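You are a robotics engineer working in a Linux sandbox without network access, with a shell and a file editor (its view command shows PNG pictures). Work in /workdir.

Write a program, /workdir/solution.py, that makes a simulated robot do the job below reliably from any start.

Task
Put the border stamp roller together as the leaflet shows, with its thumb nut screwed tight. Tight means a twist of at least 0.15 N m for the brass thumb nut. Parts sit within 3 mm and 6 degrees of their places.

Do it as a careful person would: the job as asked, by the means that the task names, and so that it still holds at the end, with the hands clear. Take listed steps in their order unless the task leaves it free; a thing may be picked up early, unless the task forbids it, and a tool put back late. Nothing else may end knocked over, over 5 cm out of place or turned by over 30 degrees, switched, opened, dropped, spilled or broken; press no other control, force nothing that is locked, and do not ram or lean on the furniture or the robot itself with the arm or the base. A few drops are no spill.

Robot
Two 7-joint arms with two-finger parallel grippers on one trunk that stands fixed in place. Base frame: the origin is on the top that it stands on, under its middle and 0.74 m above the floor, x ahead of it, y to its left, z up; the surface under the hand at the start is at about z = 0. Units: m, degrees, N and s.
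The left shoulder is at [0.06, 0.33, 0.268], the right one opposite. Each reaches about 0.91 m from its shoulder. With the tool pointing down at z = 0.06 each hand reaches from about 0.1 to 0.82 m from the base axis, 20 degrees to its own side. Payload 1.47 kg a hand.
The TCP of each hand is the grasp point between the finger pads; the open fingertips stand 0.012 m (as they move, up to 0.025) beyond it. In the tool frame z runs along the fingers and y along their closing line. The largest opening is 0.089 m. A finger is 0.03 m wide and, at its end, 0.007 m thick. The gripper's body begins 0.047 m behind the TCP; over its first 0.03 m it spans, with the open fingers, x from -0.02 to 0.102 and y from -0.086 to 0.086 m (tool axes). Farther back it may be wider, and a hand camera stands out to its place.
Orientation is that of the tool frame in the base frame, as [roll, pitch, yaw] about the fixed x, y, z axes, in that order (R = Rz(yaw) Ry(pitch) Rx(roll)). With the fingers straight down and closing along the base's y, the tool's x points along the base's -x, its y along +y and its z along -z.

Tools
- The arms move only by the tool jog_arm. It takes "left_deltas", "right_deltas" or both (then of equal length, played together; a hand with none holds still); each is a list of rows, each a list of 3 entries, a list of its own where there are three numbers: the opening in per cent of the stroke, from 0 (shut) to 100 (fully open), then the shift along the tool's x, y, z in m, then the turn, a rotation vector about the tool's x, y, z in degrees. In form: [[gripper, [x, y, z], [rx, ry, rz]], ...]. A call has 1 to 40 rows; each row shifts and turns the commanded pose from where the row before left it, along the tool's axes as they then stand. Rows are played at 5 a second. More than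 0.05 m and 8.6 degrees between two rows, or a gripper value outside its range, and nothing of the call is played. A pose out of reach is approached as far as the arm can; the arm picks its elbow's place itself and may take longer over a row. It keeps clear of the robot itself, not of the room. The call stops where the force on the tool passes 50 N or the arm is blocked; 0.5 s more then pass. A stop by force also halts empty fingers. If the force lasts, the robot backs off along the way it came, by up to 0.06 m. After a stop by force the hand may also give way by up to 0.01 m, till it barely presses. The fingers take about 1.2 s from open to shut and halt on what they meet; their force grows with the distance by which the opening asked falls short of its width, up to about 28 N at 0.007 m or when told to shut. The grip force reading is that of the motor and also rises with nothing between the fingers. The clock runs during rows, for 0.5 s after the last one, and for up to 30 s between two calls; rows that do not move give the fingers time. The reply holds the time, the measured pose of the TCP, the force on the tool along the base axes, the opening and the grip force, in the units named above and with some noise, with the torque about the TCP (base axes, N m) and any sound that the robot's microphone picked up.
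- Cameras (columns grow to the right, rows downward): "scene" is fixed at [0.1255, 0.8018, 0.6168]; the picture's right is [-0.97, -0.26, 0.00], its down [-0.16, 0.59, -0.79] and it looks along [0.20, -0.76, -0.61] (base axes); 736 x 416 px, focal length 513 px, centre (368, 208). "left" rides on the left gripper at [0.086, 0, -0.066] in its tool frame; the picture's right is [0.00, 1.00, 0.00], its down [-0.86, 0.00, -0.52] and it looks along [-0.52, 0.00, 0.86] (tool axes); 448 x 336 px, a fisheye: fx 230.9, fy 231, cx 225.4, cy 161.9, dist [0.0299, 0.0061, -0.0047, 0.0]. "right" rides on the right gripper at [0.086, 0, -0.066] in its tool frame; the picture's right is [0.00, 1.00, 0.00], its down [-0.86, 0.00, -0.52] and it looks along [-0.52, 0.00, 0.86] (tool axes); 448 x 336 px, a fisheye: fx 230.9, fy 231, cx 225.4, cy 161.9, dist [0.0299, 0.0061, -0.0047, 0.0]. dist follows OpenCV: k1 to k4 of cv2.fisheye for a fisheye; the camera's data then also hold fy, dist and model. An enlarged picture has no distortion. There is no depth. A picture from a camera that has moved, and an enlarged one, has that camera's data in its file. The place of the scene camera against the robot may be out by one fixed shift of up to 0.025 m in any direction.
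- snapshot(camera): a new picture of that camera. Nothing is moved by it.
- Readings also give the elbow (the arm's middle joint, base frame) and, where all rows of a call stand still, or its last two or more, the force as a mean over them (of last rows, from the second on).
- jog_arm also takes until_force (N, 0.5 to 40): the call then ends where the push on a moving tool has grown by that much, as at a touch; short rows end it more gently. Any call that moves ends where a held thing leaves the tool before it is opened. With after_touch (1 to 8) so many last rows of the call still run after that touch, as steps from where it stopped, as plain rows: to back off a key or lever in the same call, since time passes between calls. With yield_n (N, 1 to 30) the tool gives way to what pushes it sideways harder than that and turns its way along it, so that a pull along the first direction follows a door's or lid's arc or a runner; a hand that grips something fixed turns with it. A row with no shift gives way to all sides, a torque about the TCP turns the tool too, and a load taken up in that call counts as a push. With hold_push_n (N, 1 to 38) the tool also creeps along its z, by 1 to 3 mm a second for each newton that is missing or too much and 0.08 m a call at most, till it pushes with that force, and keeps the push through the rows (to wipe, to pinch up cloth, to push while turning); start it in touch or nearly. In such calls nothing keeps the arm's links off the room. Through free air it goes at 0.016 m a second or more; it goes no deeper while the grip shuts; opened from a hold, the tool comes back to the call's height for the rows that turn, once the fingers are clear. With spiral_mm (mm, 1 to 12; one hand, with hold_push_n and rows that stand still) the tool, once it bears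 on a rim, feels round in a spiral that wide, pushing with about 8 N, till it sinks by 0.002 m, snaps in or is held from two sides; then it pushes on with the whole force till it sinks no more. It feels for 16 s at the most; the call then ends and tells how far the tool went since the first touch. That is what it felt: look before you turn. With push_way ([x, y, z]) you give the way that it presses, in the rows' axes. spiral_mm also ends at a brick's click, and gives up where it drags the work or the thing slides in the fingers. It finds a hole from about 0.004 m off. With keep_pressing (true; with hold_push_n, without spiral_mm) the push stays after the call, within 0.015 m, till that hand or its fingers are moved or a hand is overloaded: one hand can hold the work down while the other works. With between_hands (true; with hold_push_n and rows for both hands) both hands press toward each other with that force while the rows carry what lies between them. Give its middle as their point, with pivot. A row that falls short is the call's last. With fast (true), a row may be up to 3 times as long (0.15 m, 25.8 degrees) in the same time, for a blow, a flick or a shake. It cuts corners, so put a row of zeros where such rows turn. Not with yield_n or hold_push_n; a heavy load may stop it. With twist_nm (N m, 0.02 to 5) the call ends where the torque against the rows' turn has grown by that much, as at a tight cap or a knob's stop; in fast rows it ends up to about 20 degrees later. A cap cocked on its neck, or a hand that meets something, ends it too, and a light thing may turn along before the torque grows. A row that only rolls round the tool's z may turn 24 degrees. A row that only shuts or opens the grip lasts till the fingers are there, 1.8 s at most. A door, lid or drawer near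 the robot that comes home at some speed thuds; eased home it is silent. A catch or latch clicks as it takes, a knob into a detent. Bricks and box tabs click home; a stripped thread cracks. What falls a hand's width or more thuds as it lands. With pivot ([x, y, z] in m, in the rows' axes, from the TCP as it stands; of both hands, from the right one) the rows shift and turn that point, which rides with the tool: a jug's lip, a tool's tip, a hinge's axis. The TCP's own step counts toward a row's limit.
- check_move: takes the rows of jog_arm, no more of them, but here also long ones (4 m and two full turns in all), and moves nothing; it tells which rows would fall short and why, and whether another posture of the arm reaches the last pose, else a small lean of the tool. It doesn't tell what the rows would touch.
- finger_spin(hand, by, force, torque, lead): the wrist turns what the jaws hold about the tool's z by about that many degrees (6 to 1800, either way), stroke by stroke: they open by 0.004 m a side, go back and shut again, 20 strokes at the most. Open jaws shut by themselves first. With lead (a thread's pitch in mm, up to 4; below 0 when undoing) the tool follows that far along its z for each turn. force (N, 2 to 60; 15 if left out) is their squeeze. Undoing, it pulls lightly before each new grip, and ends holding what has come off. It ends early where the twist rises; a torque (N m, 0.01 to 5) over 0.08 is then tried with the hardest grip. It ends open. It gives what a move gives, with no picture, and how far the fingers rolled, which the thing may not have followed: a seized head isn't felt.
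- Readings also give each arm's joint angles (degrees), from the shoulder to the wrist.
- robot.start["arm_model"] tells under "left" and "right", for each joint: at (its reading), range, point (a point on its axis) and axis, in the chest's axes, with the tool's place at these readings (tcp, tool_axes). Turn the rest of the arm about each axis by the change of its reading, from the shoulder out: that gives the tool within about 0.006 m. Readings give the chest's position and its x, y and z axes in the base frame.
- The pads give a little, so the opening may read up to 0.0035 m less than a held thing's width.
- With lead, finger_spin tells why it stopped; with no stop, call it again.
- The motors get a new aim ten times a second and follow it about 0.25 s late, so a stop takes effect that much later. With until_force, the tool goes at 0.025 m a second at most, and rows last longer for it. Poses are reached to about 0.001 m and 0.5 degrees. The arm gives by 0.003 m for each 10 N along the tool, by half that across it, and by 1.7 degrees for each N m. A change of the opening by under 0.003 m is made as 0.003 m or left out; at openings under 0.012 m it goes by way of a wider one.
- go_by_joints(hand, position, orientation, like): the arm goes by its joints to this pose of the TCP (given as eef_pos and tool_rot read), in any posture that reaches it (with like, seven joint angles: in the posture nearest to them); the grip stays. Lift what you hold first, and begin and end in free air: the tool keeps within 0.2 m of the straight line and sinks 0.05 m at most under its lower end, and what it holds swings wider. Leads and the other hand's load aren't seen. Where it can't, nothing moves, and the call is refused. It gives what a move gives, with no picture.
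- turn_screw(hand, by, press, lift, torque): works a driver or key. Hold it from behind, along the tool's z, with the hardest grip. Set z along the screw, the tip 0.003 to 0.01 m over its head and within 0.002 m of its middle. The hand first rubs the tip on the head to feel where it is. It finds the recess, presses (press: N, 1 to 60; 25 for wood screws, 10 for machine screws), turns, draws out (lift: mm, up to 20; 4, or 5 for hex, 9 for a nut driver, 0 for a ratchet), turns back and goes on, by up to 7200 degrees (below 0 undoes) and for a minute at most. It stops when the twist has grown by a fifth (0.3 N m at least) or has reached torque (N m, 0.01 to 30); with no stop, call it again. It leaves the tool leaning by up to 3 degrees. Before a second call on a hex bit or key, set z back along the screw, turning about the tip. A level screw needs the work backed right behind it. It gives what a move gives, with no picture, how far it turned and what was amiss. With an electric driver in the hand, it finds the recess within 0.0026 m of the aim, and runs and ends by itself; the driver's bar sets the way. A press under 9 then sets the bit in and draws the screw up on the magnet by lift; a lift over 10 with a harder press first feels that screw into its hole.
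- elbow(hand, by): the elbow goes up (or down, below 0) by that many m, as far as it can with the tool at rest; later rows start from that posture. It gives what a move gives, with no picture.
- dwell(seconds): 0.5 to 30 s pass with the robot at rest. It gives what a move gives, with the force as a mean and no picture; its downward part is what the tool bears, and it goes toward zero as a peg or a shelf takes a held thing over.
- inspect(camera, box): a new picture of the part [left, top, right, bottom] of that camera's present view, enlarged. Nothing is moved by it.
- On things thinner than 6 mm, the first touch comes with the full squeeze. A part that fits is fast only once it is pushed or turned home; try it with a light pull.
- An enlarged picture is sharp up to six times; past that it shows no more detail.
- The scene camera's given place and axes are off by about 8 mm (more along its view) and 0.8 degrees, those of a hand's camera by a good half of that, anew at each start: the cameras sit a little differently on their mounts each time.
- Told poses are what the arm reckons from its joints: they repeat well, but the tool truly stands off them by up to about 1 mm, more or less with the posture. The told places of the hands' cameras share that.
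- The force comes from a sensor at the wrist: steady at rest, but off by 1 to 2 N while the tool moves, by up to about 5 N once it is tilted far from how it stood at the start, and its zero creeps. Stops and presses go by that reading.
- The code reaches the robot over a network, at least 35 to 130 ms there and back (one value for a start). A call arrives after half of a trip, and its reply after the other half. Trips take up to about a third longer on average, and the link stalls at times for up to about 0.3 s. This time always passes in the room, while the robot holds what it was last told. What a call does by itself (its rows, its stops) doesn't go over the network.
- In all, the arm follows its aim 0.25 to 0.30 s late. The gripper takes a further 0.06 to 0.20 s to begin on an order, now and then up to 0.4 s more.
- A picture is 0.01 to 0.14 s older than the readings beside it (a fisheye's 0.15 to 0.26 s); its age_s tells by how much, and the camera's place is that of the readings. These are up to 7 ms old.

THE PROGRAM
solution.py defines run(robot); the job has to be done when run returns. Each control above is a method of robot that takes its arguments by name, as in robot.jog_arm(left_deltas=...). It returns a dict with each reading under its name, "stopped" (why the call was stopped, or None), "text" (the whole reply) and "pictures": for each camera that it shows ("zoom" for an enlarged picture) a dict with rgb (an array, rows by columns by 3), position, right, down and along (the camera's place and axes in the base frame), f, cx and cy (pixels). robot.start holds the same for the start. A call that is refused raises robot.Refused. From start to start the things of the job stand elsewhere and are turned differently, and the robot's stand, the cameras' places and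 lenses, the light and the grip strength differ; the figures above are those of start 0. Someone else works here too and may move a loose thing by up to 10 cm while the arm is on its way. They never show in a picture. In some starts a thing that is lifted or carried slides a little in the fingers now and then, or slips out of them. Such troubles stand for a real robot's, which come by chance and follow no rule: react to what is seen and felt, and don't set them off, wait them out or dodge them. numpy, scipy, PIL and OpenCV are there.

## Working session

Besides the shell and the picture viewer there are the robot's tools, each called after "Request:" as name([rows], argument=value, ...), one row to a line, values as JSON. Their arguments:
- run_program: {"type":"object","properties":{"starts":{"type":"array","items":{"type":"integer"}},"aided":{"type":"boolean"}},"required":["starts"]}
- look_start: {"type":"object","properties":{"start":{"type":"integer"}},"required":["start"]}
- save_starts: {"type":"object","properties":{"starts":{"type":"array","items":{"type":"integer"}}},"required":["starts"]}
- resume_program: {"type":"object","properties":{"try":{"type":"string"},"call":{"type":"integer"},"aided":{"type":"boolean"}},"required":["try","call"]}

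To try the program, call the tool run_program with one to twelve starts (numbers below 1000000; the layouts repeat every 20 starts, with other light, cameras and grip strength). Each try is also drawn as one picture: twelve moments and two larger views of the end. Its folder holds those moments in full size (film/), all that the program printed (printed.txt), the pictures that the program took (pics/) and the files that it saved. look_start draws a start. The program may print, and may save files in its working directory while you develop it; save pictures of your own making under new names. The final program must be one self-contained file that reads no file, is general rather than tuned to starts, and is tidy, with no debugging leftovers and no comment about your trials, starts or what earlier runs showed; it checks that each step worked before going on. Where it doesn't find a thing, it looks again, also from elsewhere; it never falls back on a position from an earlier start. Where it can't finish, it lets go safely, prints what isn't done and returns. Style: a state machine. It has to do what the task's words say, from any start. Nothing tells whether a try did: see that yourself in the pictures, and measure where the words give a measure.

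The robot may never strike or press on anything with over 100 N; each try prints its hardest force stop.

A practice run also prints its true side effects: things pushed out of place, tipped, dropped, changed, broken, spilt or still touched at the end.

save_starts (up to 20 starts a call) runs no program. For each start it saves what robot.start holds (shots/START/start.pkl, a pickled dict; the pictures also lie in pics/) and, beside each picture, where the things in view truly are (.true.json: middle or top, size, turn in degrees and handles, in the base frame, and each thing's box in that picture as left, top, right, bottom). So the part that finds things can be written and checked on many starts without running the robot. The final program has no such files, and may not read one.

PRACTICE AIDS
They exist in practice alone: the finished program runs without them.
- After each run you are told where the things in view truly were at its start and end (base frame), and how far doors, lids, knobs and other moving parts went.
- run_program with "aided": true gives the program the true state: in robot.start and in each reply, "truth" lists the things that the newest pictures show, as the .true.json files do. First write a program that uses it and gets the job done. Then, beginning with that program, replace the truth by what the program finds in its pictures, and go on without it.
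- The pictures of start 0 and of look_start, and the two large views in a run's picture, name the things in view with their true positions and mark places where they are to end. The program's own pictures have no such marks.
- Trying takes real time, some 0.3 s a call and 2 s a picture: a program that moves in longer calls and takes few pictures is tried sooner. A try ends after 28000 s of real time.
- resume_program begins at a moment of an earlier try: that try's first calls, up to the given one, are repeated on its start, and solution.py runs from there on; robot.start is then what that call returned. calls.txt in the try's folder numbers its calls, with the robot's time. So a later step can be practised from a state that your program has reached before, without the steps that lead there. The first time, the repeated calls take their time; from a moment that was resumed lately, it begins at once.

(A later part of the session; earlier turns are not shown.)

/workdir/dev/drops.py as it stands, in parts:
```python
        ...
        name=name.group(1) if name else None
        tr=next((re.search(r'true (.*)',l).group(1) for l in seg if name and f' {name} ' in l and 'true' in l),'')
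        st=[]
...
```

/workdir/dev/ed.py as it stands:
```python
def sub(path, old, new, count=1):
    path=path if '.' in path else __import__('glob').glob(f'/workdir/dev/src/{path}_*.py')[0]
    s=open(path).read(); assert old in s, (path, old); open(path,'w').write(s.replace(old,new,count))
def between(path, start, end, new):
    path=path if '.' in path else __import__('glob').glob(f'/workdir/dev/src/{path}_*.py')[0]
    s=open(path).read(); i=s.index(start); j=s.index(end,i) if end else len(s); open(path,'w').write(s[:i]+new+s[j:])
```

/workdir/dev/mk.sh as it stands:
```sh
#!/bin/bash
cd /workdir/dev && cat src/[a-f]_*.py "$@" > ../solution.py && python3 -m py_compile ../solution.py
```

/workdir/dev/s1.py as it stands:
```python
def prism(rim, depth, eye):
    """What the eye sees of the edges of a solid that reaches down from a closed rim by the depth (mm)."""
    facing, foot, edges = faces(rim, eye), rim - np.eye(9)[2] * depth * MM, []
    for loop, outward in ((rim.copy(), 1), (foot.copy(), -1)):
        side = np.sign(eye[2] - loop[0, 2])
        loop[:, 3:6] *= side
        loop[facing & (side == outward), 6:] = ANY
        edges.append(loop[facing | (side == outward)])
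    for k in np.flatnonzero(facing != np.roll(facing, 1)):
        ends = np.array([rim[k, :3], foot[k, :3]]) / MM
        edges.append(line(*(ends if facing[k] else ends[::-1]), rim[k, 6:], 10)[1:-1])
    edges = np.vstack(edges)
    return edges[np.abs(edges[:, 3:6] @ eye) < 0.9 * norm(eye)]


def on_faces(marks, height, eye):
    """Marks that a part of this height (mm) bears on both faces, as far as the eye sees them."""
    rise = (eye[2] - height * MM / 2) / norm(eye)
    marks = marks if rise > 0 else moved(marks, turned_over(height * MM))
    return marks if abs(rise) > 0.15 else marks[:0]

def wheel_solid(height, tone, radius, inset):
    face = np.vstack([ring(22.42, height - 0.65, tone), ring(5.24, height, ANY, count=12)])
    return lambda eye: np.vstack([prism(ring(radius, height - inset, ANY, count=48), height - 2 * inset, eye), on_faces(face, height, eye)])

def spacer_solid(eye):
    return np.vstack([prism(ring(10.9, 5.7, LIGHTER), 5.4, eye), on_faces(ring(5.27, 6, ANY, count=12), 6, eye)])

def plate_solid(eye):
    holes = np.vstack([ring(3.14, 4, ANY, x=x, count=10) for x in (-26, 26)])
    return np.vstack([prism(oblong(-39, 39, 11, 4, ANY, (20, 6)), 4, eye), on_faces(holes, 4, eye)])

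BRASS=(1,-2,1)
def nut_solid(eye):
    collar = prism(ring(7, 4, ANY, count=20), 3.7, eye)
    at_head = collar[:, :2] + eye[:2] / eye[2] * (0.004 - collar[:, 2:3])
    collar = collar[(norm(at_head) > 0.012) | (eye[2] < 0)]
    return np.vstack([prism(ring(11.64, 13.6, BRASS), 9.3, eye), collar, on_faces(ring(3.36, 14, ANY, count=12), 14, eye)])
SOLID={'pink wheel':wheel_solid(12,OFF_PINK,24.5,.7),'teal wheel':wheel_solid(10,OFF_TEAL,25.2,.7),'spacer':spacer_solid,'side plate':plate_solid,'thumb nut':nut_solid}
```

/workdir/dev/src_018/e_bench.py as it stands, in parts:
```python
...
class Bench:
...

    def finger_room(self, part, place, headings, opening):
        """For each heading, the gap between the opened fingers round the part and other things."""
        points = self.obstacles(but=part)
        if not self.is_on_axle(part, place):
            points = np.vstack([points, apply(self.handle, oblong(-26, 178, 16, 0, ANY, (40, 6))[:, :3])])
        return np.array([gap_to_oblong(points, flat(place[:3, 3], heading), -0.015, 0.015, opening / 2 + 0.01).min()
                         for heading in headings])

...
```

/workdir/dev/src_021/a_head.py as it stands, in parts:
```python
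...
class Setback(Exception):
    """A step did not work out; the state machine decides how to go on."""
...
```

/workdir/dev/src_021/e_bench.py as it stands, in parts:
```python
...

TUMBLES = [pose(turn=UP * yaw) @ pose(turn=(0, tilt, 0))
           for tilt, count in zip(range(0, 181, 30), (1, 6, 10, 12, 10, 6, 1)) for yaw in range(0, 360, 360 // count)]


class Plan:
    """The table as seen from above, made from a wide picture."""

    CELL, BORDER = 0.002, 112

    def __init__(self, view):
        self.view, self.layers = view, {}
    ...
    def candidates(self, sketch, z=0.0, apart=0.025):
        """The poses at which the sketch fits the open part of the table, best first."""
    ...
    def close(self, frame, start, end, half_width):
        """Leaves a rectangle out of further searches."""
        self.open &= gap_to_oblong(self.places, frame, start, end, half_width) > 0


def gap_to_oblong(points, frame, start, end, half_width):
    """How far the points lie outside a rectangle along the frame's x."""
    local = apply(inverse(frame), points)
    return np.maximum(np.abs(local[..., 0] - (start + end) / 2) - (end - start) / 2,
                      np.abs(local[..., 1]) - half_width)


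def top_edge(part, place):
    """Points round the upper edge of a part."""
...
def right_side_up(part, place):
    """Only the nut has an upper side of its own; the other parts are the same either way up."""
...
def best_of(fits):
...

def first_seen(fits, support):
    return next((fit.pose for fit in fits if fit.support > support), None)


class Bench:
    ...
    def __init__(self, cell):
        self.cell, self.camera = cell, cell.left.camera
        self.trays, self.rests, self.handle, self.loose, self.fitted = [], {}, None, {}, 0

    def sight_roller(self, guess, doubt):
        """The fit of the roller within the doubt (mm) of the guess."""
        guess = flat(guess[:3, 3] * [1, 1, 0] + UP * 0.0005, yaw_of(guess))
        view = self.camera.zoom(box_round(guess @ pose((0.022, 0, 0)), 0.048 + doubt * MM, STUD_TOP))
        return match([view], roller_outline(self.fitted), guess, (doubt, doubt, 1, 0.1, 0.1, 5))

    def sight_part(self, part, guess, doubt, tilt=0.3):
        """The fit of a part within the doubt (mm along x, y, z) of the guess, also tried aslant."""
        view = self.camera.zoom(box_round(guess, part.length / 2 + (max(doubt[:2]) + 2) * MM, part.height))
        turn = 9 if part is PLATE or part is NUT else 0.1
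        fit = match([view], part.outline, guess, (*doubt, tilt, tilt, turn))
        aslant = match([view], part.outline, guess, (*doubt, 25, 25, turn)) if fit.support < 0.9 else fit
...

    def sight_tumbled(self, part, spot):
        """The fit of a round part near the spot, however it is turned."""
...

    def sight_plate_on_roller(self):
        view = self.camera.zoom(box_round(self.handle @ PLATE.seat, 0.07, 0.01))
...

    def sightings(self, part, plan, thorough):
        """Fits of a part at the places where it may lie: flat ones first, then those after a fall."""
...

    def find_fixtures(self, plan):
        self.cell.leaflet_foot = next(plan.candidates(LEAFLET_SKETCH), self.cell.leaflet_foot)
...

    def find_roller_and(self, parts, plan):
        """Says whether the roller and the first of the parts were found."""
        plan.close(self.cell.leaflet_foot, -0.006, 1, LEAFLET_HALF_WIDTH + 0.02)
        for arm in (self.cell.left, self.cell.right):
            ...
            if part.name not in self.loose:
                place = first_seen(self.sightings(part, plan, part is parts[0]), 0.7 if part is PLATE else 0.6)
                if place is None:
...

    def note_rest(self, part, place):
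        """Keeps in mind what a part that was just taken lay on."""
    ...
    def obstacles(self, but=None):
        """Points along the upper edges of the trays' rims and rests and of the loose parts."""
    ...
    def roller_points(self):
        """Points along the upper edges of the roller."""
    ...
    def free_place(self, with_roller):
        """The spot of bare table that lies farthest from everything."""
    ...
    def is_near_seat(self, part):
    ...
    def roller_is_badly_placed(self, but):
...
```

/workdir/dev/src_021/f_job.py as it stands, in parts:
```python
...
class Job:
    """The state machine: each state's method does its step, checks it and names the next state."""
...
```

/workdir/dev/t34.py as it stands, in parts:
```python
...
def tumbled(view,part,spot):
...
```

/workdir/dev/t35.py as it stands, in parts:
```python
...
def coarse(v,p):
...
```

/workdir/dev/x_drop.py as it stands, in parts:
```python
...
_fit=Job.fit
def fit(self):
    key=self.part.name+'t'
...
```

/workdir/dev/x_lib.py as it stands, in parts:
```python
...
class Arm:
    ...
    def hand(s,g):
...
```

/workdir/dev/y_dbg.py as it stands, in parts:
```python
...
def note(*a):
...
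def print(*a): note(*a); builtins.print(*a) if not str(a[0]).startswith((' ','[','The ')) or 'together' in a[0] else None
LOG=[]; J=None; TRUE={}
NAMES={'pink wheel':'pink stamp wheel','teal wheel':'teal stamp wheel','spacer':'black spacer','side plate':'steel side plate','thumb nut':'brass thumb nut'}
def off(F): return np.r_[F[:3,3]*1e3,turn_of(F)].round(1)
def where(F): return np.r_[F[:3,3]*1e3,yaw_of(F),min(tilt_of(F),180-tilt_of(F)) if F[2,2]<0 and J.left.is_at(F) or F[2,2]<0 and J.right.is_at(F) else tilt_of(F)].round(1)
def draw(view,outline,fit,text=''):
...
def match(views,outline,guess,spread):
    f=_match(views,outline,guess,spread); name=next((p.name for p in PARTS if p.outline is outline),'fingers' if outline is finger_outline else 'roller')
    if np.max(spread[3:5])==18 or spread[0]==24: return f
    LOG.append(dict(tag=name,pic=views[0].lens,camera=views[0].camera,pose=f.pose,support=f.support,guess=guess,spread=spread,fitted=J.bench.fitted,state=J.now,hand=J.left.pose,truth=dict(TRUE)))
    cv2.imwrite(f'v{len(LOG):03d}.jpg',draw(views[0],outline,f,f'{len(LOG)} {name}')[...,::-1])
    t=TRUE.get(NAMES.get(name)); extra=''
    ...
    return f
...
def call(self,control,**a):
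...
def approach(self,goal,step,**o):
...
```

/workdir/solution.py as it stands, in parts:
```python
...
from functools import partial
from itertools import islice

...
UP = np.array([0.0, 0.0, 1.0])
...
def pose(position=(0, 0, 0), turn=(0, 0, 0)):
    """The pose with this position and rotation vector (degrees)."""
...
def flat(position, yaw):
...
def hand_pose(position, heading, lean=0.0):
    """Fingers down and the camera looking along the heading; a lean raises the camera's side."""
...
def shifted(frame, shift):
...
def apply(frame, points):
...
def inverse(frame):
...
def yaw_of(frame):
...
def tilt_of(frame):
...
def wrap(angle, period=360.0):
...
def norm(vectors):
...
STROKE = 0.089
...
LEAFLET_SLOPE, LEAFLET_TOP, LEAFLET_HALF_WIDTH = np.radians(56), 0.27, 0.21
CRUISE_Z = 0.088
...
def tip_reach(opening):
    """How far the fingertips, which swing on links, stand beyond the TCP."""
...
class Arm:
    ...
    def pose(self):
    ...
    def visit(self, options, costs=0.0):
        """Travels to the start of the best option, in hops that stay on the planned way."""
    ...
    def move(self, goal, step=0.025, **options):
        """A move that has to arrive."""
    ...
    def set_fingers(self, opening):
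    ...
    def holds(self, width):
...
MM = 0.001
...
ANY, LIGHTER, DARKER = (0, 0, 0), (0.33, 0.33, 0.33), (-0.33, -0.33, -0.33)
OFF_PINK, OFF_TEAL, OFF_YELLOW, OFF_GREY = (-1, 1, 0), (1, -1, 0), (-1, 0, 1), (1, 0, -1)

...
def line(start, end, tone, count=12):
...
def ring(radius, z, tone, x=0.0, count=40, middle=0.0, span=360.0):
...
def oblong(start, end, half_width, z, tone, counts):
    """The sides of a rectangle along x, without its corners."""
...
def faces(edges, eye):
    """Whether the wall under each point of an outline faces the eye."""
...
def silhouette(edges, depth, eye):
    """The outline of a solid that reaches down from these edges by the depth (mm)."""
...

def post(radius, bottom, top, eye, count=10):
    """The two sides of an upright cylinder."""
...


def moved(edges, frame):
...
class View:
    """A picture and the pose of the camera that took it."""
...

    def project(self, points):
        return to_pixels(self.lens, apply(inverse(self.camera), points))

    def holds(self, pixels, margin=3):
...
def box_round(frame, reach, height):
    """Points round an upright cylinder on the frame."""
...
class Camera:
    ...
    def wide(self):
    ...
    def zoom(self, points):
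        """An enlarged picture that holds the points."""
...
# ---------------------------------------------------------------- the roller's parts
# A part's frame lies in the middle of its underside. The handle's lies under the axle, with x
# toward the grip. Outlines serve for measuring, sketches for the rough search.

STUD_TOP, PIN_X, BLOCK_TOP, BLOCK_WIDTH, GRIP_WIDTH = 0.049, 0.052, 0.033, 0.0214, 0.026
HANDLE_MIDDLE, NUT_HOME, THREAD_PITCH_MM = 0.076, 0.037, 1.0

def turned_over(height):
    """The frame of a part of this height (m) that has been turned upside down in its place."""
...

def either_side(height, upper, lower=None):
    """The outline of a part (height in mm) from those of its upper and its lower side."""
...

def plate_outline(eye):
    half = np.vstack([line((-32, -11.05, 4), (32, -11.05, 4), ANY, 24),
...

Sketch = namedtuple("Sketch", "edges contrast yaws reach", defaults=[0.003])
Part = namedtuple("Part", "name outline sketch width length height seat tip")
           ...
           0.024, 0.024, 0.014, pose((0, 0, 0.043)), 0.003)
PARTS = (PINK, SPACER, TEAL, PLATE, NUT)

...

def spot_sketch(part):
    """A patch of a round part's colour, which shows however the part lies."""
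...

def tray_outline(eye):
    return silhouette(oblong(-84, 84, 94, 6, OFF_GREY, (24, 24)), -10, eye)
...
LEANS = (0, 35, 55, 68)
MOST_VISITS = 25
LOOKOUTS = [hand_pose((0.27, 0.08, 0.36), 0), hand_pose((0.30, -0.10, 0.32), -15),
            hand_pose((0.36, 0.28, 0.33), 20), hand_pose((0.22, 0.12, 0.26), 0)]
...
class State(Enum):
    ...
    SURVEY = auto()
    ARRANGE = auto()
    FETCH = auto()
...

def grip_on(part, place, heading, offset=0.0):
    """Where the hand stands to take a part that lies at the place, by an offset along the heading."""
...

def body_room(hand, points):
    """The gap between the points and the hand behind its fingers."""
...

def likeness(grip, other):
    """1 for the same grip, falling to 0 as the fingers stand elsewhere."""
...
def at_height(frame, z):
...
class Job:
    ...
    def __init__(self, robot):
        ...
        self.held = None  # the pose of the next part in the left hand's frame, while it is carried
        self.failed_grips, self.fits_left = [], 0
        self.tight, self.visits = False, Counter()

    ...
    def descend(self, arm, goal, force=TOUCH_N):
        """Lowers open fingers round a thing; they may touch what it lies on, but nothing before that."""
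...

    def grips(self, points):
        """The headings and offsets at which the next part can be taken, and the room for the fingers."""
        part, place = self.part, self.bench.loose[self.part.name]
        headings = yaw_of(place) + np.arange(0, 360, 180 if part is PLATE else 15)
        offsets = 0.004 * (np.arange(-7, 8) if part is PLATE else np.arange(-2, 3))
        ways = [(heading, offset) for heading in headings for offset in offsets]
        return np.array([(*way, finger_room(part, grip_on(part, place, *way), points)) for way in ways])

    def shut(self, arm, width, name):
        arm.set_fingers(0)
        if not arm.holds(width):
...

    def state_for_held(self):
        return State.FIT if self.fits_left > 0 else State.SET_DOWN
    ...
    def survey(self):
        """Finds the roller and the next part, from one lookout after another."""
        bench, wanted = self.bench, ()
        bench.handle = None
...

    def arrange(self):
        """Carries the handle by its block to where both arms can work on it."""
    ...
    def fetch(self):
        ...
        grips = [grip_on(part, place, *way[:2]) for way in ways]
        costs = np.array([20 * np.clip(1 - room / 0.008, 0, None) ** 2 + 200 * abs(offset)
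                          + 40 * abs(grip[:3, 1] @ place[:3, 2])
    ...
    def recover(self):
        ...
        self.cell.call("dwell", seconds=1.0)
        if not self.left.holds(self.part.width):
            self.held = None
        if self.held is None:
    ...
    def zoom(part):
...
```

```bash
cd /workdir/runs; grep -h "thumb nut .* 180$" 021_start63/dbg.txt 020_start57/dbg.txt | cut -c1-130 | head -40; awk '/TEST DROP thumb nut \[-14/{p=1} p' 021_start63/dbg.txt | grep -v "^    v" | cut -c1-190 | head -30
```

```text
    v331 thumb nut 0.34 at [277.7 238.2   7.3   3.8   0. ] d [ 1.7  2.2 -0.7  3.8]  true [280. 241.   0.] -63.0 180
    v332 thumb nut 0.55 at [277.2 235.8   7.5   2.4  14.3] d [ 1.2 -0.2 -0.5  3. ]  true [280. 241.   0.] -63.0 180
    v333 thumb nut 0.25 at [243.3 197.5   8.4  -0.1   0. ] d [ 1.3 -0.5  0.4 -0.1]  true [280. 241.   0.] -63.0 180
    v334 thumb nut 0.25 at [242.6 196.8   7.1   1.2  12.4] d [ 0.6 -1.2 -0.9  1.8]  true [280. 241.   0.] -63.0 180
    v335 thumb nut 0.70 at [278.6 239.5  20.8  64.6 178.2] d [ 0.1  0.   0.2 -0.9]  true [280. 241.   0.] -63.0 180
    v336 thumb nut 0.74 at [279.6 241.6  14.6  65.  178.2] d [ 2.6  0.   6.2 -0.3]  true [280. 241.   0.] -63.0 180
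    v337 thumb nut 0.89 at [279.6 241.8  14.3  79.6 179.2] d [  2.7   0.    6.5 -15. ]  true [280. 241.   0.] -63.0 180
    v204 thumb nut 0.44 at [262.4 194.8   7.4   2.2   0. ] d [ 2.4  4.8 -0.6  2.2]  true [262. 197.   0.] 27.0 180
    v205 thumb nut 0.59 at [262.  192.    8.2   0.9  11.4] d [2.  2.  0.2 1.1]  true [262. 197.   0.] 27.0 180
    v206 thumb nut 0.31 at [260.8 190.2   7.7   4.4   8.2] d [-1.2 -1.6 -0.9  2.9]  true [262. 197.   0.] 27.0 180
    v207 thumb nut 0.26 at [257.6 192.7   7.5  -2.   10.3] d [-4.4  1.  -0.7 -2.1]  true [262. 197.   0.] 27.0 180
    v209 thumb nut 0.43 at [262.7 194.7   7.9   2.2   0. ] d [ 2.7  4.7 -0.1  2.2]  true [262. 197.   0.] 27.0 180
    v210 thumb nut 0.59 at [262.3 192.    7.9   0.9  11.5] d [ 2.3  2.  -0.1  1.1]  true [262. 197.   0.] 27.0 180
    v211 thumb nut 0.30 at [259.9 192.6   5.2   1.8   6.5] d [-2.3  1.2 -2.6  0.4]  true [262. 197.   0.] 27.0 180
    v212 thumb nut 0.29 at [256.7 194.6   3.7   0.6  12.9] d [-5.5  3.4 -3.7  0.9]  true [262. 197.   0.] 27.0 180
    v214 thumb nut 0.44 at [263.3 195.5   7.    2.5   0. ] d [ 1.3  3.5 -1.   2.5]  true [262. 197.   0.] 27.0 180
    v215 thumb nut 0.59 at [262.8 192.7   7.6   1.1  11.4] d [ 0.8  0.7 -0.4  1.3]  true [262. 197.   0.] 27.0 180
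    v216 thumb nut 0.30 at [256.2 192.8   5.7  -2.8  14.7] d [-6.5  0.6 -2.1 -2.7]  true [262. 197.   0.] 27.0 180
    v217 thumb nut 0.30 at [256.9 193.1   4.1   1.3  15.1] d [-5.8  1.2 -3.6  1.7]  true [262. 197.   0.] 27.0 180
    v219 thumb nut 0.44 at [263.2 195.1   7.    2.7   0. ] d [ 1.2  3.1 -1.   2.7]  true [262. 197.   0.] 27.0 180
    v220 thumb nut 0.58 at [262.7 192.4   7.2   1.1  11.2] d [ 0.7  0.4 -0.8  1.3]  true [262. 197.   0.] 27.0 180
    v221 thumb nut 0.27 at [259.3 192.2   5.7   2.6   7.2] d [-3.3  0.2 -1.6  1. ]  true [262. 197.   0.] 27.0 180
    v222 thumb nut 0.27 at [256.8 195.    3.3   1.   13.1] d [-5.7  3.5 -3.5  1. ]  true [262. 197.   0.] 27.0 180
    v224 thumb nut 0.48 at [263.3 195.4   6.4   2.8   0. ] d [ 1.3  3.4 -1.6  2.8]  true [262. 197.   0.] 27.0 180
    v225 thumb nut 0.60 at [262.7 192.5   7.2   0.7  11.3] d [ 0.7  0.5 -0.8  0.9]  true [262. 197.   0.] 27.0 180
    v226 thumb nut 0.35 at [258.8 193.3   4.9  -2.    4.9] d [-3.8  1.4 -2.2 -2.7]  true [262. 197.   0.] 27.0 180
    v227 thumb nut 0.31 at [257.5 193.6   6.3  -2.1   5. ] d [-5.2  1.4 -0.8 -2.5]  true [262. 197.   0.] 27.0 180
Fit: TEST DROP thumb nut [-14.  23.].
[1008] RECOVER fitted=4
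[1010] SURVEY fitted=4
[1021] FETCH fitted=4
      [1037] left jog_arm 13 {'until_force': 4.0} [ 276.8  236.3   27.6 -115.6   15. ] F [-0.9 -0.2  1.4] Tz -0.03 w 39.5  
      [1038] left jog_arm 1 {} [ 276.9  236.3   27.8 -115.5   14.9] F [-0.8 -0.2  2.2] Tz -0.04 w 23.6  
[1042] SET_DOWN fitted=4
Set_down: the left arm has no clear way.
[1042] RECOVER fitted=4
[1044] SET_DOWN fitted=4
      [1061] left jog_arm 37 {'until_force': 4.0} [199.9  89.8  26.8  89.8  55.2] F [-0.8 -0.2  2.3] Tz -0.1 w 23.6 stopped in row 34 (left hand): the force on the tool changed by as muc 
[1064] SURVEY fitted=4
[1084] FETCH fitted=4
[1103] FETCH fitted=4
      [1110] left jog_arm 12 {'until_force': 4.0} [ 250.9 -133.5   38.5   63.7    0.1] F [-1.1 -0.1  2. ] Tz 0.0 w 30.4 stopped in row 12 (left hand): the force on the tool changed by as muc
Fetch: something is in the way of the left fingers.
[1110] RECOVER fitted=4
[1115] SURVEY fitted=4
[1138] FETCH fitted=4
      [1155] left jog_arm 13 {'until_force': 4.0} [196.7 102.5  26.9  83.3   0.1] F [-1.   0.   1.4] Tz -0.01 w 31.9  
      [1157] left jog_arm 1 {} [196.7 102.5  27.   83.3   0.1] F [-0.8  0.   1.9] Tz 0.0 w 22.0  
[1160] SET_DOWN fitted=4
      [1178] left jog_arm 37 {'until_force': 4.0} [290.5 261.   26.6 -89.8  55.1] F [-0.2  0.3  2.4] Tz 0.1 w 22.0 stopped in row 34 (left hand): the force on the tool changed by as muc 
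[1181] SURVEY fitted=4
[1189] FETCH fitted=4
      [1203] left jog_arm 12 {'until_force': 4.0} [ 288.4  253.6   27.8 -176.5    0.1] F [-0.9  0.3  1.5] Tz 0.0 w 40.1  
      [1205] left jog_arm 1 {} [ 288.2  253.6   27.5 -176.5    0.1] F [-1.   0.2  1.6] Tz 0.0 w 22.0  
[1208] FIT fitted=4
Fit: TEST DROP thumb nut [12. 11.].
[1222] RECOVER fitted=4
```

```bash
cd /workdir/dev; cat > e2.py <<'E'
from ed import *
# ---- vision
sub('c',"OFF_PINK, OFF_TEAL, OFF_YELLOW, OFF_GREY = (-1, 1, 0), (1, -1, 0), (-1, 0, 1), (1, 0, -1)",
"OFF_PINK, OFF_TEAL, OFF_GREY = (-1, 1, 0), (1, -1, 0), (1, 0, -1)\nOFF_YELLOW, OFF_BRASS = (-1, 0, 1), (1, -2, 1)")
sub('c','def post(radius','''def prism(rim, depth, eye):
    """The edges of a solid under a closed rim, of this depth (mm), as they show from any side."""
    facing, foot, edges = faces(rim, eye), rim - np.eye(9)[2] * depth * MM, []
    for loop, outward in ((rim.copy(), 1), (foot.copy(), -1)):
        side = np.sign(eye[2] - loop[0, 2])
        loop[:, 3:6] *= side
        loop[facing & (side == outward), 6:] = ANY
        edges.append(loop[facing | (side == outward)])
    for k in np.flatnonzero(facing != np.roll(facing, 1)):
        ends = np.array([rim[k, :3], foot[k, :3]]) / MM
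        edges.append(line(*(ends if facing[k] else ends[::-1]), rim[k, 6:], 10)[1:-1])
    edges = np.vstack(edges)
    return edges[np.abs(edges[:, 3:6] @ eye) < 0.9 * norm(eye)]


def post(radius''')
sub('c','    def project(self, points):','''    def coarse(self, frame):
        """This view with pixels of half a millimetre at the frame, which smooths knurls and treads."""
        scale = norm((frame - self.camera)[:3, 3]) / (0.5 * MM * self.lens["f"])
        picture = {key: self.lens[key] * scale for key in ("f", "cx", "cy")}
        picture["rgb"] = cv2.resize(self.lens["rgb"], None, fx=scale, fy=scale, interpolation=cv2.INTER_AREA)
        return View(picture, self.camera)

    def project(self, points):''')
# ---- parts
between('d',"# A part's frame","STUD_TOP","""# A part's frame lies in the middle of its underside. The handle's lies under the axle, with x
# toward the grip. An outline serves to measure a part that lies flat, and a sketch to find it;
# a solid and a ridge do the same for a part that has tumbled.

""")
between('d','def either_side(','def plate_outline(','''def on_faces(marks, height, eye):
    """Marks that a part of this height (mm) bears on both faces, as far as the eye sees them."""
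    rise = (eye[2] - height * MM / 2) / norm(eye)
    marks = marks if rise > 0 else moved(marks, turned_over(height * MM))
    return marks if abs(rise) > 0.15 else marks[:0]


def wheel_outline(height, tone, eye):
    return np.vstack([ring(22.42, height - 0.65, tone, count=80), ring(5.24, height, ANY, count=24)])


def wheel_solid(height, tone, radius, eye):
    return np.vstack([prism(ring(radius, height - 0.7, ANY, count=48), height - 1.4, eye),
                      on_faces(wheel_outline(height, tone, eye)[::2], height, eye)])


def spacer_outline(eye):
    return np.vstack([silhouette(ring(10.9, 5.4, LIGHTER, count=60), 4.7, eye), ring(5.27, 6, ANY, count=30)])


def spacer_solid(eye):
    return np.vstack([prism(ring(10.9, 5.7, LIGHTER), 5.4, eye), on_faces(ring(5.27, 6, ANY, count=12), 6, eye)])


def nut_outline(eye):
    rim = ring(11.64, 13.2, OFF_YELLOW, count=48)
    flanks = rim.copy()
    flanks[:, 3:6] += 0.45 * np.cross(rim[:, 3:6], UP) * np.tile([[-1], [1]], (24, 1))
    flanks[:, 2] = silhouette(rim, 8.5, eye)[:, 2]
    return np.vstack([flanks, ring(3.36, 14, ANY, count=28)])


def nut_solid(eye):
    collar = prism(ring(7, 4, ANY, count=20), 3.7, eye)
    toward_head = collar[:, :2] + eye[:2] / eye[2] * (0.004 - collar[:, 2:3])
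    return np.vstack([prism(ring(11.64, 13.6, OFF_BRASS), 9.3, eye),
                      collar[(norm(toward_head) > 0.012) | (eye[2] < 0)],
                      on_faces(ring(3.36, 14, ANY, count=12), 14, eye)])


''')
between('d','Sketch = namedtuple','PARTS = (','''def plate_solid(eye):
    holes = np.vstack([ring(3.14, 4, ANY, x=x, count=10) for x in (-26, 26)])
    return np.vstack([prism(oblong(-39, 39, 11, 4, ANY, (20, 6)), 4, eye), on_faces(holes, 4, eye)])


Sketch = namedtuple("Sketch", "edges contrast yaws reach", defaults=[(0,), 0.003])


def ridge(half_length, half_width, z, tone, contrast, step):
    edges = oblong(-half_length, half_length, half_width, z, tone, (max(2, half_length // 6), 2))
    return Sketch(edges, contrast, range(0, 180, step), half_width * MM)


# The seat is where a part comes to rest on the handle (the nut: on the start of the thread); the
# tip is the height of the fingertips over its underside.
Part = namedtuple("Part", "name width length height seat tip outline solid sketch ridge")
PINK = Part("pink wheel", 0.052, 0.052, 0.012, pose((0, 0, 0.004)), 0.002,
            partial(wheel_outline, 12, OFF_PINK), partial(wheel_solid, 12, OFF_PINK, 24.5),
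            Sketch(ring(22, 12, OFF_PINK, count=16), 0.2), ridge(21, 9, 29, (0.1, 2.1, -1.9), 0.15, 15))
SPACER = Part("spacer", 0.022, 0.022, 0.006, pose((0, 0, 0.016)), -0.0005, spacer_outline, spacer_solid,
              Sketch(ring(11, 6, LIGHTER, count=12), 0.3), ridge(9, 6, 14, LIGHTER, 0.4, 30))
TEAL = Part("teal wheel", 0.052, 0.052, 0.010, pose((0, 0, 0.022)), 0.002,
            partial(wheel_outline, 10, OFF_TEAL), partial(wheel_solid, 10, OFF_TEAL, 25.2),
            Sketch(ring(22, 10, OFF_TEAL, count=16), 0.2), ridge(21, 9, 29, (1.1, 0.1, -0.9), 0.15, 15))
PLATE = Part("side plate", 0.022, 0.078, 0.004, pose((PIN_X / 2, 0, BLOCK_TOP)), -0.001, plate_outline, plate_solid,
             Sketch(np.vstack([oblong(-39, 39, 11, 4, OFF_GREY, (8, 3)),
                               *(ring(3, 4, np.divide(LIGHTER, 4), x=x, count=6) for x in (-26, 26))]),
                    0.02, range(0, 180, 6)), ridge(38, 5, 22, (0.8, -0.2, -1.2), 0.15, 4))
NUT = Part("thumb nut", 0.024, 0.024, 0.014, pose((0, 0, 0.043)), 0.003, nut_outline, nut_solid,
           Sketch(ring(12, 12, OFF_YELLOW, count=12), 0.3), ridge(9, 7, 14, OFF_BRASS, 0.3, 30))
''')
between('d','def spot_sketch(','def tray_outline(','')
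# ---- bench
between('e','TUMBLES = ','class Plan','''TUMBLES = [pose(turn=UP * yaw) @ pose(turn=(0, tilt, 0))
           for tilt, count in zip(range(0, 181, 30), (1, 6, 10, 12, 10, 6, 1)) for yaw in range(0, 360, 360 // count)]
ROLLS = [pose(turn=UP * yaw) @ pose(turn=(roll, 0, 0)) for yaw in range(0, 180, 30) for roll in range(-60, 91, 30)]


''')
sub('e','''def gap_to_oblong(''','''def gap_to_oblong(''')
sub('e','''half_width) > 0

''','''half_width) > 0

    def close_leaflet(self, foot):
        """Leaves out what the leaflet covers in the picture."""
        eye, places = (apply(inverse(foot), points) for points in (self.view.camera[:3, 3], self.places))
        normal = [-np.sin(LEAFLET_SLOPE), 0, np.cos(LEAFLET_SLOPE)]
        share = eye @ normal / np.maximum((eye - places) @ normal, 0.01)
        aside = eye[1] + share * (places[..., 1] - eye[1])
        self.open &= (places[..., 0] < -0.006) | (np.abs(aside) > LEAFLET_HALF_WIDTH + 0.02)

''')
sub('e','''def first_seen(''','''def match_tumbled(views, part, spot):
    """The fit of a part near the spot, however it is turned."""
    turns = ROLLS if part is PLATE else [turn for turn in TUMBLES if part is NUT or tilt_of(turn) < 100]
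    spin = 18 if part is PLATE else 0.1
    rough = [match(views, part.solid, spot @ turn @ pose(-UP * part.height / 2), (8, 8, 8, 18, 18, spin))
             for turn in turns]
    return best_of(match(views, part.solid, fit.pose, (2, 2, 2, 8, 8, spin / 4))
                   for fit in sorted(rough, key=lambda fit: -fit.support)[:4])


def first_seen(''')
sub('e','''self.fitted = [], {}, None, {}, 0
''','''self.fitted = [], {}, None, {}, 0
        self.vacant = []  # spots at which a close look did not show the next part
''')
sub('e','''        turn = 9 if part is PLATE or part is NUT else 0.1
''','''        if tilt_of(guess) > 30:
            return match([view.coarse(guess)], part.solid, guess, (*doubt, 6, 6, 6 if part is PLATE else 0.1))
        turn = 9 if part is PLATE or part is NUT else 0.1
''')
between('e','    def sight_tumbled(','    def sight_plate_on_roller','')
between('e','    def sightings(','    def find_fixtures','''    def is_vacant(self, spot):
        return any(norm((spot - other)[:2, 3]) < 0.01 for other in self.vacant)

    def sightings(self, part, plan):
        """Fits of a part at the places where it may lie flat."""
        is_next = part is PARTS[self.fitted]
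        guesses = (guess for guess in plan.candidates(part.sketch, 0.008) if not (is_next and self.is_vacant(guess)))
        for guess in islice(guesses, 4):
            yield self.sight_part(part, guess, (9, 9, 9))
        if is_next and part is PLATE and self.handle is not None:
            yield self.sight_plate_on_roller()

    def likely_spots(self, part, plans):
        """Where a part that is not seen lying flat may have come to rest, best first."""
        ranked = []
        for plan in plans:
            plan.close(self.handle, -0.016, 0.18, 0.012)
            for sketch, z, count in ((part.ridge, 0, 3), (part.sketch, 0.008, 1)):
                spots = (spot for spot in plan.candidates(sketch, z) if not self.is_vacant(spot))
                height = part.width / 2 + 0.003 if sketch is part.ridge else 0.016
                ranked += enumerate((pose((*spot[:2, 3], height)) for spot in islice(spots, count)), 3 - count)
        return [spot for _, spot in sorted(ranked, key=lambda pair: pair[0])]

''')
sub('e',"plan.close(self.cell.leaflet_foot, -0.006, 1, LEAFLET_HALF_WIDTH + 0.02)","plan.close_leaflet(self.cell.leaflet_foot)")
sub('e',"first_seen(self.sightings(part, plan, part is parts[0]), 0.7 if part is PLATE else 0.6)","first_seen(self.sightings(part, plan), 0.65)")
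# ---- job
sub('f',"    ARRANGE = auto()","    SEARCH = auto()\n    ARRANGE = auto()")
between('f','def grip_on(','def body_room(','''def span_of(part, place, heading):
    """How wide the part is between fingers that stand along the heading."""
    return part.width if abs(wrap(heading - yaw_of(place), 180)) < 45 else part.length


def grip_on(part, place, heading, offset=0.0):
    """Where the hand stands to take a part that lies at the place, by an offset along the heading."""
    middle, upward = apply(place, UP * part.height / 2), flat((0, 0, 0), -heading)[:3, :3] @ place[:3, 2]
    span = span_of(part, place, heading)
    depth = part.height / 2 - part.tip + 0.2 * part.width * norm(upward[:2])
    if span < part.length:
        depth += offset * upward[0] / max(upward[2], 0.5)
    lean = -15 if tilt_of(place) > 140 else 0
    return hand_pose(middle - UP * depth, heading, lean) @ pose((-offset, 0, -tip_reach(span)))


def tilt_left(part, held, lean):
    """By how much a held part misses the tilts from which it falls flat, at this lean of the hand."""
    tilt = tilt_of(right_side_up(part, hand_pose((0, 0, 0), 0, lean) @ held))
    return max(0.0, tilt - (35 if part is NUT else 55))


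''')
between('f','def finger_room(','def likeness(','''def finger_room(span, grip, points):
    """The gap between the points and the fingers, when these stand just open at the grip."""
    along, across, beyond = apply(inverse(grip), points).T
    height = tip_reach(span) - beyond
    outside = span / 2 + 0.003 + np.interp(height, (0.010, 0.017), (0.008, 0.014))
    gaps = np.max([np.abs(along) - 0.016, np.abs(across) - outside, span / 2 - np.abs(across)], 0)
    return np.where(height > 0.002, gaps, 1.0).min()


''')
sub('f',"""        self.failed_grips, self.fits_left = [], 0
""","""        self.span, self.failed_grips, self.fits_left = 0.0, [], 0
        self.spots, self.vain_surveys = [], 0
""")
between('f','    def grips(','    def shut(','''    def grips(self, points):
        """The headings and offsets at which the next part can be taken, its span and the fingers' room."""
        part, place, ways = self.part, self.bench.loose[self.part.name], []
        for heading in yaw_of(place) + np.arange(0, 360, 90 if part is PLATE else 15):
            span = span_of(part, place, heading)
            for offset in 0.0035 * (np.arange(-8, 9) if span < part.length else np.arange(-3, 4)):
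                ways.append((heading, offset, span, finger_room(span, grip_on(part, place, heading, offset), points)))
        return np.array(ways)

''')
sub('f','''    def state_for_held(self):''','''    def state_for_loose(self):
        if self.bench.is_near_seat(self.part):
            return State.CHECK
        hemmed_in = self.grips(self.bench.roller_points())[:, 3].max() < 0
        return State.ARRANGE if hemmed_in or self.bench.roller_is_badly_placed(but=self.part) else State.FETCH

    def state_for_held(self):''')
between('f','        bench, wanted = self.bench, ()','    def arrange(','''        bench, wanted, plans = self.bench, (), []
        bench.handle = None
        if self.held is None:
            bench.loose, wanted = {}, PARTS[bench.fitted:]
            self.left.set_fingers(STROKE)
        for lookout in LOOKOUTS:
            self.left.visit([[lookout]])
            plans.append(Plan(self.left.camera.wide()))
            if lookout is LOOKOUTS[0]:
                bench.find_fixtures(plans[0])
            if bench.find_roller_and(wanted, plans[-1]):
                break
        else:
            print(f"The {'handle' if bench.handle is None else self.part.name} is not in plain sight.")
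            self.vain_surveys += 1
            if self.vain_surveys > MOST_VAIN_SURVEYS:
                return State.GIVE_UP
            if bench.handle is None:
                return State.SURVEY
            self.spots, bench.vacant = bench.likely_spots(self.part, plans), []
            return State.SEARCH
        if self.held is not None:
            return self.state_for_held()
        if wanted:
            return self.state_for_loose()
        return State.ARRANGE if bench.roller_is_badly_placed(but=None) else State.HOLD

    def search(self):
        """Takes a close look from two sides at each spot where the next part may have come to rest."""
        arm, part, bench = self.left, self.part, self.bench
        arm.set_fingers(STROKE)
        for spot in filterfalse(bench.is_vacant, self.spots):
            bench.vacant.append(spot)
            views = []
            for side in (0, 90):
                arm.visit([[hand_pose((*spot[:2, 3], 0.1), side + turn)] for turn in (-15, 15, 165, 195)])
                box = box_round(at_height(spot, 0), part.length / 2 + 0.014, part.width + 0.012)
                views.append(arm.camera.zoom(box).coarse(spot))
            fit = match_tumbled(views, part, spot)
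            if fit.support > 0.5:
                bench.loose[part.name] = right_side_up(part, fit.pose)
                bench.vacant.pop()
                return self.state_for_loose()
        return State.SURVEY

''')
between('f','        costs = np.array([20 *','    def fit(','''        costs = np.array([20 * np.clip(1 - room / 0.008, 0, None) ** 2 + 200 * abs(offset) + 8 * (span > part.width)
                          + 40 * abs(grip[:3, 1] @ place[:3, 2])
                          + min(tilt_left(part, inverse(grip) @ place, lean) for lean in LEANS)
                          + 30 * sum(likeness(grip, failed) for failed in self.failed_grips)
                          for grip, (_, offset, span, room) in zip(grips, ways)])
        best = np.argsort(costs)[:24]
        choice = best[arm.visit([[at_height(grips[k], CRUISE_Z), grips[k]] for k in best], costs[best])]
        heading, offset, self.span, room = ways[choice]
        arm.set_fingers(self.span + 0.006 + np.clip(room, 0, 0.01) / (1 + len(self.failed_grips)) ** 2)
        fit = bench.sight_part(part, place, (8, 8, 6))
        if fit.support < 0.45:
            print(f"The {part.name} does not lie where it was seen.")
            self.spots = [pose(apply(place, UP * part.height / 2))]
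            return State.SEARCH
        miss, place = inverse(place) @ fit.pose, fit.pose
        if norm(miss[:3, 3]) > 0.008 or tilt_of(miss) > 8:
            bench.loose[part.name] = right_side_up(part, place)
            return State.FETCH
        self.failed_grips.append(grips[choice])
        heading += wrap(yaw_of(place) - heading, 90) if part is PLATE else 0
        grip = grip_on(part, place, heading, offset)
        arm.move(at_height(grip, CRUISE_Z))
        self.descend(arm, grip)
        self.shut(arm, self.span, part.name)
        self.held = inverse(arm.pose) @ place @ pose(turn=UP * (heading - yaw_of(place)))
        self.fits_left = 2 if tilt_of(place) < 8 and self.span == part.width else 0
        self.failed_grips, self.vain_surveys, bench.vacant = [], 0, []
        bench.note_rest(part, place)
        arm.move(shifted(grip, 0.012 * UP), 0.004)
        arm.rise()
        return self.state_for_held()

''')
sub('f',"if not self.left.holds(self.part.width):\n            self.held = None","if not self.left.holds(self.span):\n            self.held = None")
sub('f',"MOST_VISITS = 25","MOST_VISITS, MOST_VAIN_SURVEYS = 30, 4")
sub('a',"from itertools import islice","from itertools import filterfalse, islice")
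sub('y_dbg.py',"if p.outline is outline)","if p.outline is outline or p.solid is outline)")
sub('y_dbg.py',"name=next(","name='tray' if outline is tray_outline else next(")
sub('y_dbg.py',"cv2.imwrite(f'v{len(LOG):03d}.jpg',draw(views[0],outline,f,f'{len(LOG)} {name}')[...,::-1])","ims=[draw(v,outline,f,f'{len(LOG)} {name}')[...,::-1] for v in views]; cv2.imwrite(f'v{len(LOG):03d}.jpg',np.hstack([cv2.resize(i,(448,448)) for i in ims]) if len(ims)>1 else ims[0])")
E
python3 e2.py; ./mk.sh y_dbg.py x_drop.py; python3 -m pyflakes ../solution.py 2>&1 | head; grep -n "note_rest" -A4 src/e_bench.py
```

```text
python3.13: No module named pyflakes
176:    def note_rest(self, part, place):
177-        """Keeps in mind what a part that was just taken lay on."""
178-        if part.name in RESTS and place[2, 3] > 0.011:
179-            self.rests.setdefault(part.name, apply(place, RESTS[part.name][:, :3]))
180-
```

```bash
cd /workdir/dev; cat > x_edge.py <<'E'

MOST_VISITS=60
_rng=None; _n={}
def rng(self):
    global _rng
    if _rng is None: _rng=np.random.default_rng(int(abs(self.bench.handle[0,3])*1e7))
    return _rng
def testing(self): return not _n.get(self.part.name)
_grip_on=grip_on
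def grip_on(part,place,heading,offset=0.0):
    g=_grip_on(part,place,heading,offset)
    if testing(J) and J.now=='fetch':
        tip=pose((0,0,tip_reach(span_of(part,place,heading)))); g=shifted(g@tip@pose(turn=(0,-15,0))@inverse(tip),UP*.001)
    return g
_grips=Job.grips
def grips(self,points):
    w=_grips(self,points); return w[(w[:,2]==self.part.length)&(abs(w[:,1])<.004)] if testing(self) and self.now=='fetch' else w
Job.grips=grips
_sfh=Job.state_for_held
def sfh(self):
    if not testing(self): return _sfh(self)
    part,arm,b,r=self.part,self.left,self.bench,rng(self); _n[part.name]=1; pts=np.vstack([b.obstacles(but=part),b.roller_points()]); w=self.span
    arm.rise(.11); mode=r.choice(['free','outer','inner','roller'],p=[.3,.2,.2,.3]); ways=[]
    for _ in range(1500):
        if mode in('free','roller'): p=np.array([r.uniform(.15,.42),r.uniform(-.2,.45),0]); h=r.uniform(0,360)
        else:
            t=b.trays[r.integers(2)]; a=r.integers(4)*90; half=(.09,.1)[a//90%2]; d=part.height/2+r.uniform(.004,.012)
            p=apply(t@flat((0,0,0),a),(half+d if mode=='outer' else half-.006-d,r.uniform(-.05,.05),0)); h=yaw_of(t)+a+(0 if mode=='outer' else 180)+r.uniform(-10,10)
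        hand=hand_pose(p+UP*max(.024,part.width/2+.008),h,68)
        others=np.vstack([[1,1,1],*[apply(b.loose[q.name],[[0,0,.02]]) for q in PARTS if q is not part and q.name in b.loose],*b.rests.values()])
        gr=gap_to_oblong(b.roller_points(),flat(p,h),-.01,.05,w/2+.012).min()
        if body_room(hand,pts)>-.012 and norm((others-p)[:,:2]).min()>.055 and gr>.004 and (mode!='roller' or gr<.015) and (mode in('outer','inner') or gap_to_oblong(pts,flat(p,h),-.01,.02,w/2+.01).min()>0) and apply(inverse(self.cell.leaflet_foot),p)[0]<-.05: ways.append(hand)
        if len(ways)>=16: break
    ways+=[hand_pose(b.free_place(True)+UP*.03,h,l) for h in range(0,360,30) for l in (68,55)]
    k=arm.visit([[at_height(h,.11),h] for h in ways],[0]*(len(ways)-24)+[20,40]*12)
    arm.approach(at_height(arm.pose,.012),.002,until_force=3); arm.set_fingers(w+.012); self.cell.call('dwell',seconds=.6)
    self.held=None; arm.move(arm.pose@pose((0,0,-.045)),.008); arm.rise(.12)
    raise Setback(f'TEST DROP {part.name} {mode}')
Job.state_for_held=sfh
Job.hold=lambda self: State.END
_run=run
def run(robot):
    global _rng
    _rng=None; _n.clear(); _run(robot)
def print(*a):
    note(*a)
    if str(a[0]).startswith('Not done'): builtins.print(*a)
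E
./mk.sh y_dbg.py x_edge.py; sed -i "s/if name and f' {name} ' in l and 'true' in l/if name and f' {name} ' in l and ' true' in l/" drops.py
```

```text
(no output)
```

Request:
run_program(starts=[72,73,74], aided=true)

```text
start 72: the program ran to its end; ended at 1091 s after 834 calls; force stops 0; side effects: none; picture: runs/024_start72/film.png
truly, at the start (base frame, m): roller handle middle [0.294, 0.172, 0.025], turned 100.0 degrees; pink stamp wheel middle [0.271, 0.378, 0.012], turned -93.0 degrees; black spacer middle [0.22, -0.075, 0.017], turned -94.0 degrees; teal stamp wheel middle [0.191, 0.427, 0.011], turned -93.0 degrees; steel side plate middle [0.297, -0.116, 0.016], turned -94.0 degrees; brass thumb nut middle [0.215, -0.145, 0.013], turned -94.0 degrees; roller leaflet middle [0.496, 0.071, 0.133], turned -86.0 degrees; roller fittings tray middle [0.252, -0.113, 0.009], turned -94.0 degrees; stamp wheel tray middle [0.23, 0.405, 0.008], turned -93.0 degrees
truly, at the end (base frame, m): roller handle middle [0.283, 0.119, 0.025], turned -65.0 degrees; pink stamp wheel middle [0.249, 0.192, 0.01], turned 66.0 degrees; teal stamp wheel middle [0.248, 0.192, 0.027], turned 177.0 degrees; steel side plate middle [0.259, 0.168, 0.035], turned 115.0 degrees; brass thumb nut middle [0.248, 0.192, 0.05], turned 4.0 degrees; roller leaflet middle [0.496, 0.071, 0.133], turned -86.0 degrees; roller fittings tray middle [0.252, -0.113, 0.009], turned -94.0 degrees; stamp wheel tray middle [0.23, 0.405, 0.008], turned -93.0 degrees

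start 73: the program ran to its end; ended at 735 s after 588 calls; force stops 0; side effects: none; picture: runs/024_start73/film.png
truly, at the start (base frame, m): roller handle middle [0.254, 0.102, 0.025], turned 89.0 degrees; pink stamp wheel middle [0.313, 0.302, 0.012], turned -94.0 degrees; black spacer middle [0.276, -0.084, 0.017], turned -98.0 degrees; teal stamp wheel middle [0.234, 0.352, 0.011], turned -94.0 degrees; steel side plate middle [0.35, -0.13, 0.016], turned -98.0 degrees; brass thumb nut middle [0.266, -0.153, 0.013], turned -98.0 degrees; roller leaflet middle [0.545, 0.062, 0.133], turned -92.0 degrees; roller fittings tray middle [0.305, -0.124, 0.009], turned -98.0 degrees; stamp wheel tray middle [0.273, 0.329, 0.008], turned -94.0 degrees
truly, at the end (base frame, m): roller handle middle [0.304, 0.099, 0.025], turned -50.0 degrees; pink stamp wheel middle [0.252, 0.162, 0.01], turned 73.0 degrees; teal stamp wheel middle [0.252, 0.162, 0.027], turned 4.0 degrees; steel side plate middle [0.269, 0.141, 0.035], turned -50.0 degrees; brass thumb nut middle [0.252, 0.161, 0.05], turned -118.0 degrees; stamp wheel tray middle [0.273, 0.33, 0.008], turned -94.0 degrees; roller leaflet middle [0.545, 0.062, 0.133], turned -92.0 degrees; roller fittings tray middle [0.305, -0.124, 0.009], turned -98.0 degrees

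start 74: the program ran to its end; ended at 293 s after 265 calls; force stops 0; side effects: none; picture: runs/024_start74/film.png
truly, at the start (base frame, m): roller handle middle [0.34, 0.135, 0.025], turned -18.0 degrees; pink stamp wheel middle [0.344, 0.334, 0.012], turned -87.0 degrees; black spacer middle [0.304, -0.028, 0.017], turned -123.0 degrees; teal stamp wheel middle [0.26, 0.376, 0.011], turned -87.0 degrees; steel side plate middle [0.352, -0.101, 0.016], turned -123.0 degrees; brass thumb nut middle [0.266, -0.087, 0.013], turned -123.0 degrees; roller fittings tray middle [0.314, -0.076, 0.009], turned -123.0 degrees; roller leaflet middle [0.603, 0.158, 0.133], turned -87.0 degrees; stamp wheel tray middle [0.301, 0.357, 0.008], turned -87.0 degrees
truly, at the end (base frame, m): roller handle middle [0.333, 0.118, 0.025], turned -40.0 degrees; pink stamp wheel middle [0.155, -0.051, 0.026], turned 128.0 degrees; black spacer middle [0.304, -0.028, 0.017], turned -123.0 degrees; teal stamp wheel middle [0.26, 0.376, 0.011], turned -87.0 degrees; steel side plate middle [0.352, -0.101, 0.016], turned -123.0 degrees; brass thumb nut middle [0.266, -0.087, 0.013], turned -123.0 degrees; roller fittings tray middle [0.314, -0.076, 0.009], turned -123.0 degrees; stamp wheel tray middle [0.301, 0.357, 0.008], turned -87.0 degrees; roller leaflet middle [0.603, 0.158, 0.133], turned -87.0 degrees
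Not done: the pink wheel is not on, the spacer is not on, the teal wheel is not on, the side plate is not on, the thumb nut is not on, the thumb nut is not tight.
```

```bash
cd /workdir/dev; python3 drops.py 024
```

```text
== 024_start72
  pink wheel inner.          [225. 361.   6.] -170.0 180      sur fet fit che <on>
  spacer roller.             [248. 117.   0.] 133.0 0         sur fet fit che <on>
  side plate free.           [283.  25.   9.] 168.0 90        sur <is not in plain sight.> sea fet set sur fet <lie where it was seen.> sea sur <is not in plain sight.> sea fet set sur <is not in plain sight.> sea fet set sur fet fi
  Fit: stopped (left hand): the he                                  sur fet fit
  Fit: stopped (left hand): the he                                  sur fet set sur fet fit che <on>
  thumb nut roller.          [191.  86.   4.] 30.0 90         sur <is not in plain sight.> sea fet set sur fet fit che <on>
== 024_start73
  Arrange: the left hand did not a                                  sur arr sur fet
  pink wheel outer.          [312. 376.   6.] -151.0 0        sur fet fit che <on>
  spacer free.               [190. 130.   0.] -147.0 180      sur fet fit che <on>
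  teal wheel free.           [266. 319.  27.] 153.0 90        sur <is not in plain sight.> sea fet set sur fet fit che <on>
  side plate free.           [257. 262.  15.] -15.0 90        sur fet <lie where it was seen.> sea sur <is not in plain sight.> sea fet set sur fet fit che <on>
== 024_start74
  pink wheel free.           [155. -51.  20.] 128.0 90        sur <is not in plain sight.> sea fet <posture for the place.> sur <is not in plain sight.> sea fet <posture for the place.> sur <is not in plain sight.> sea fet <posture 
```

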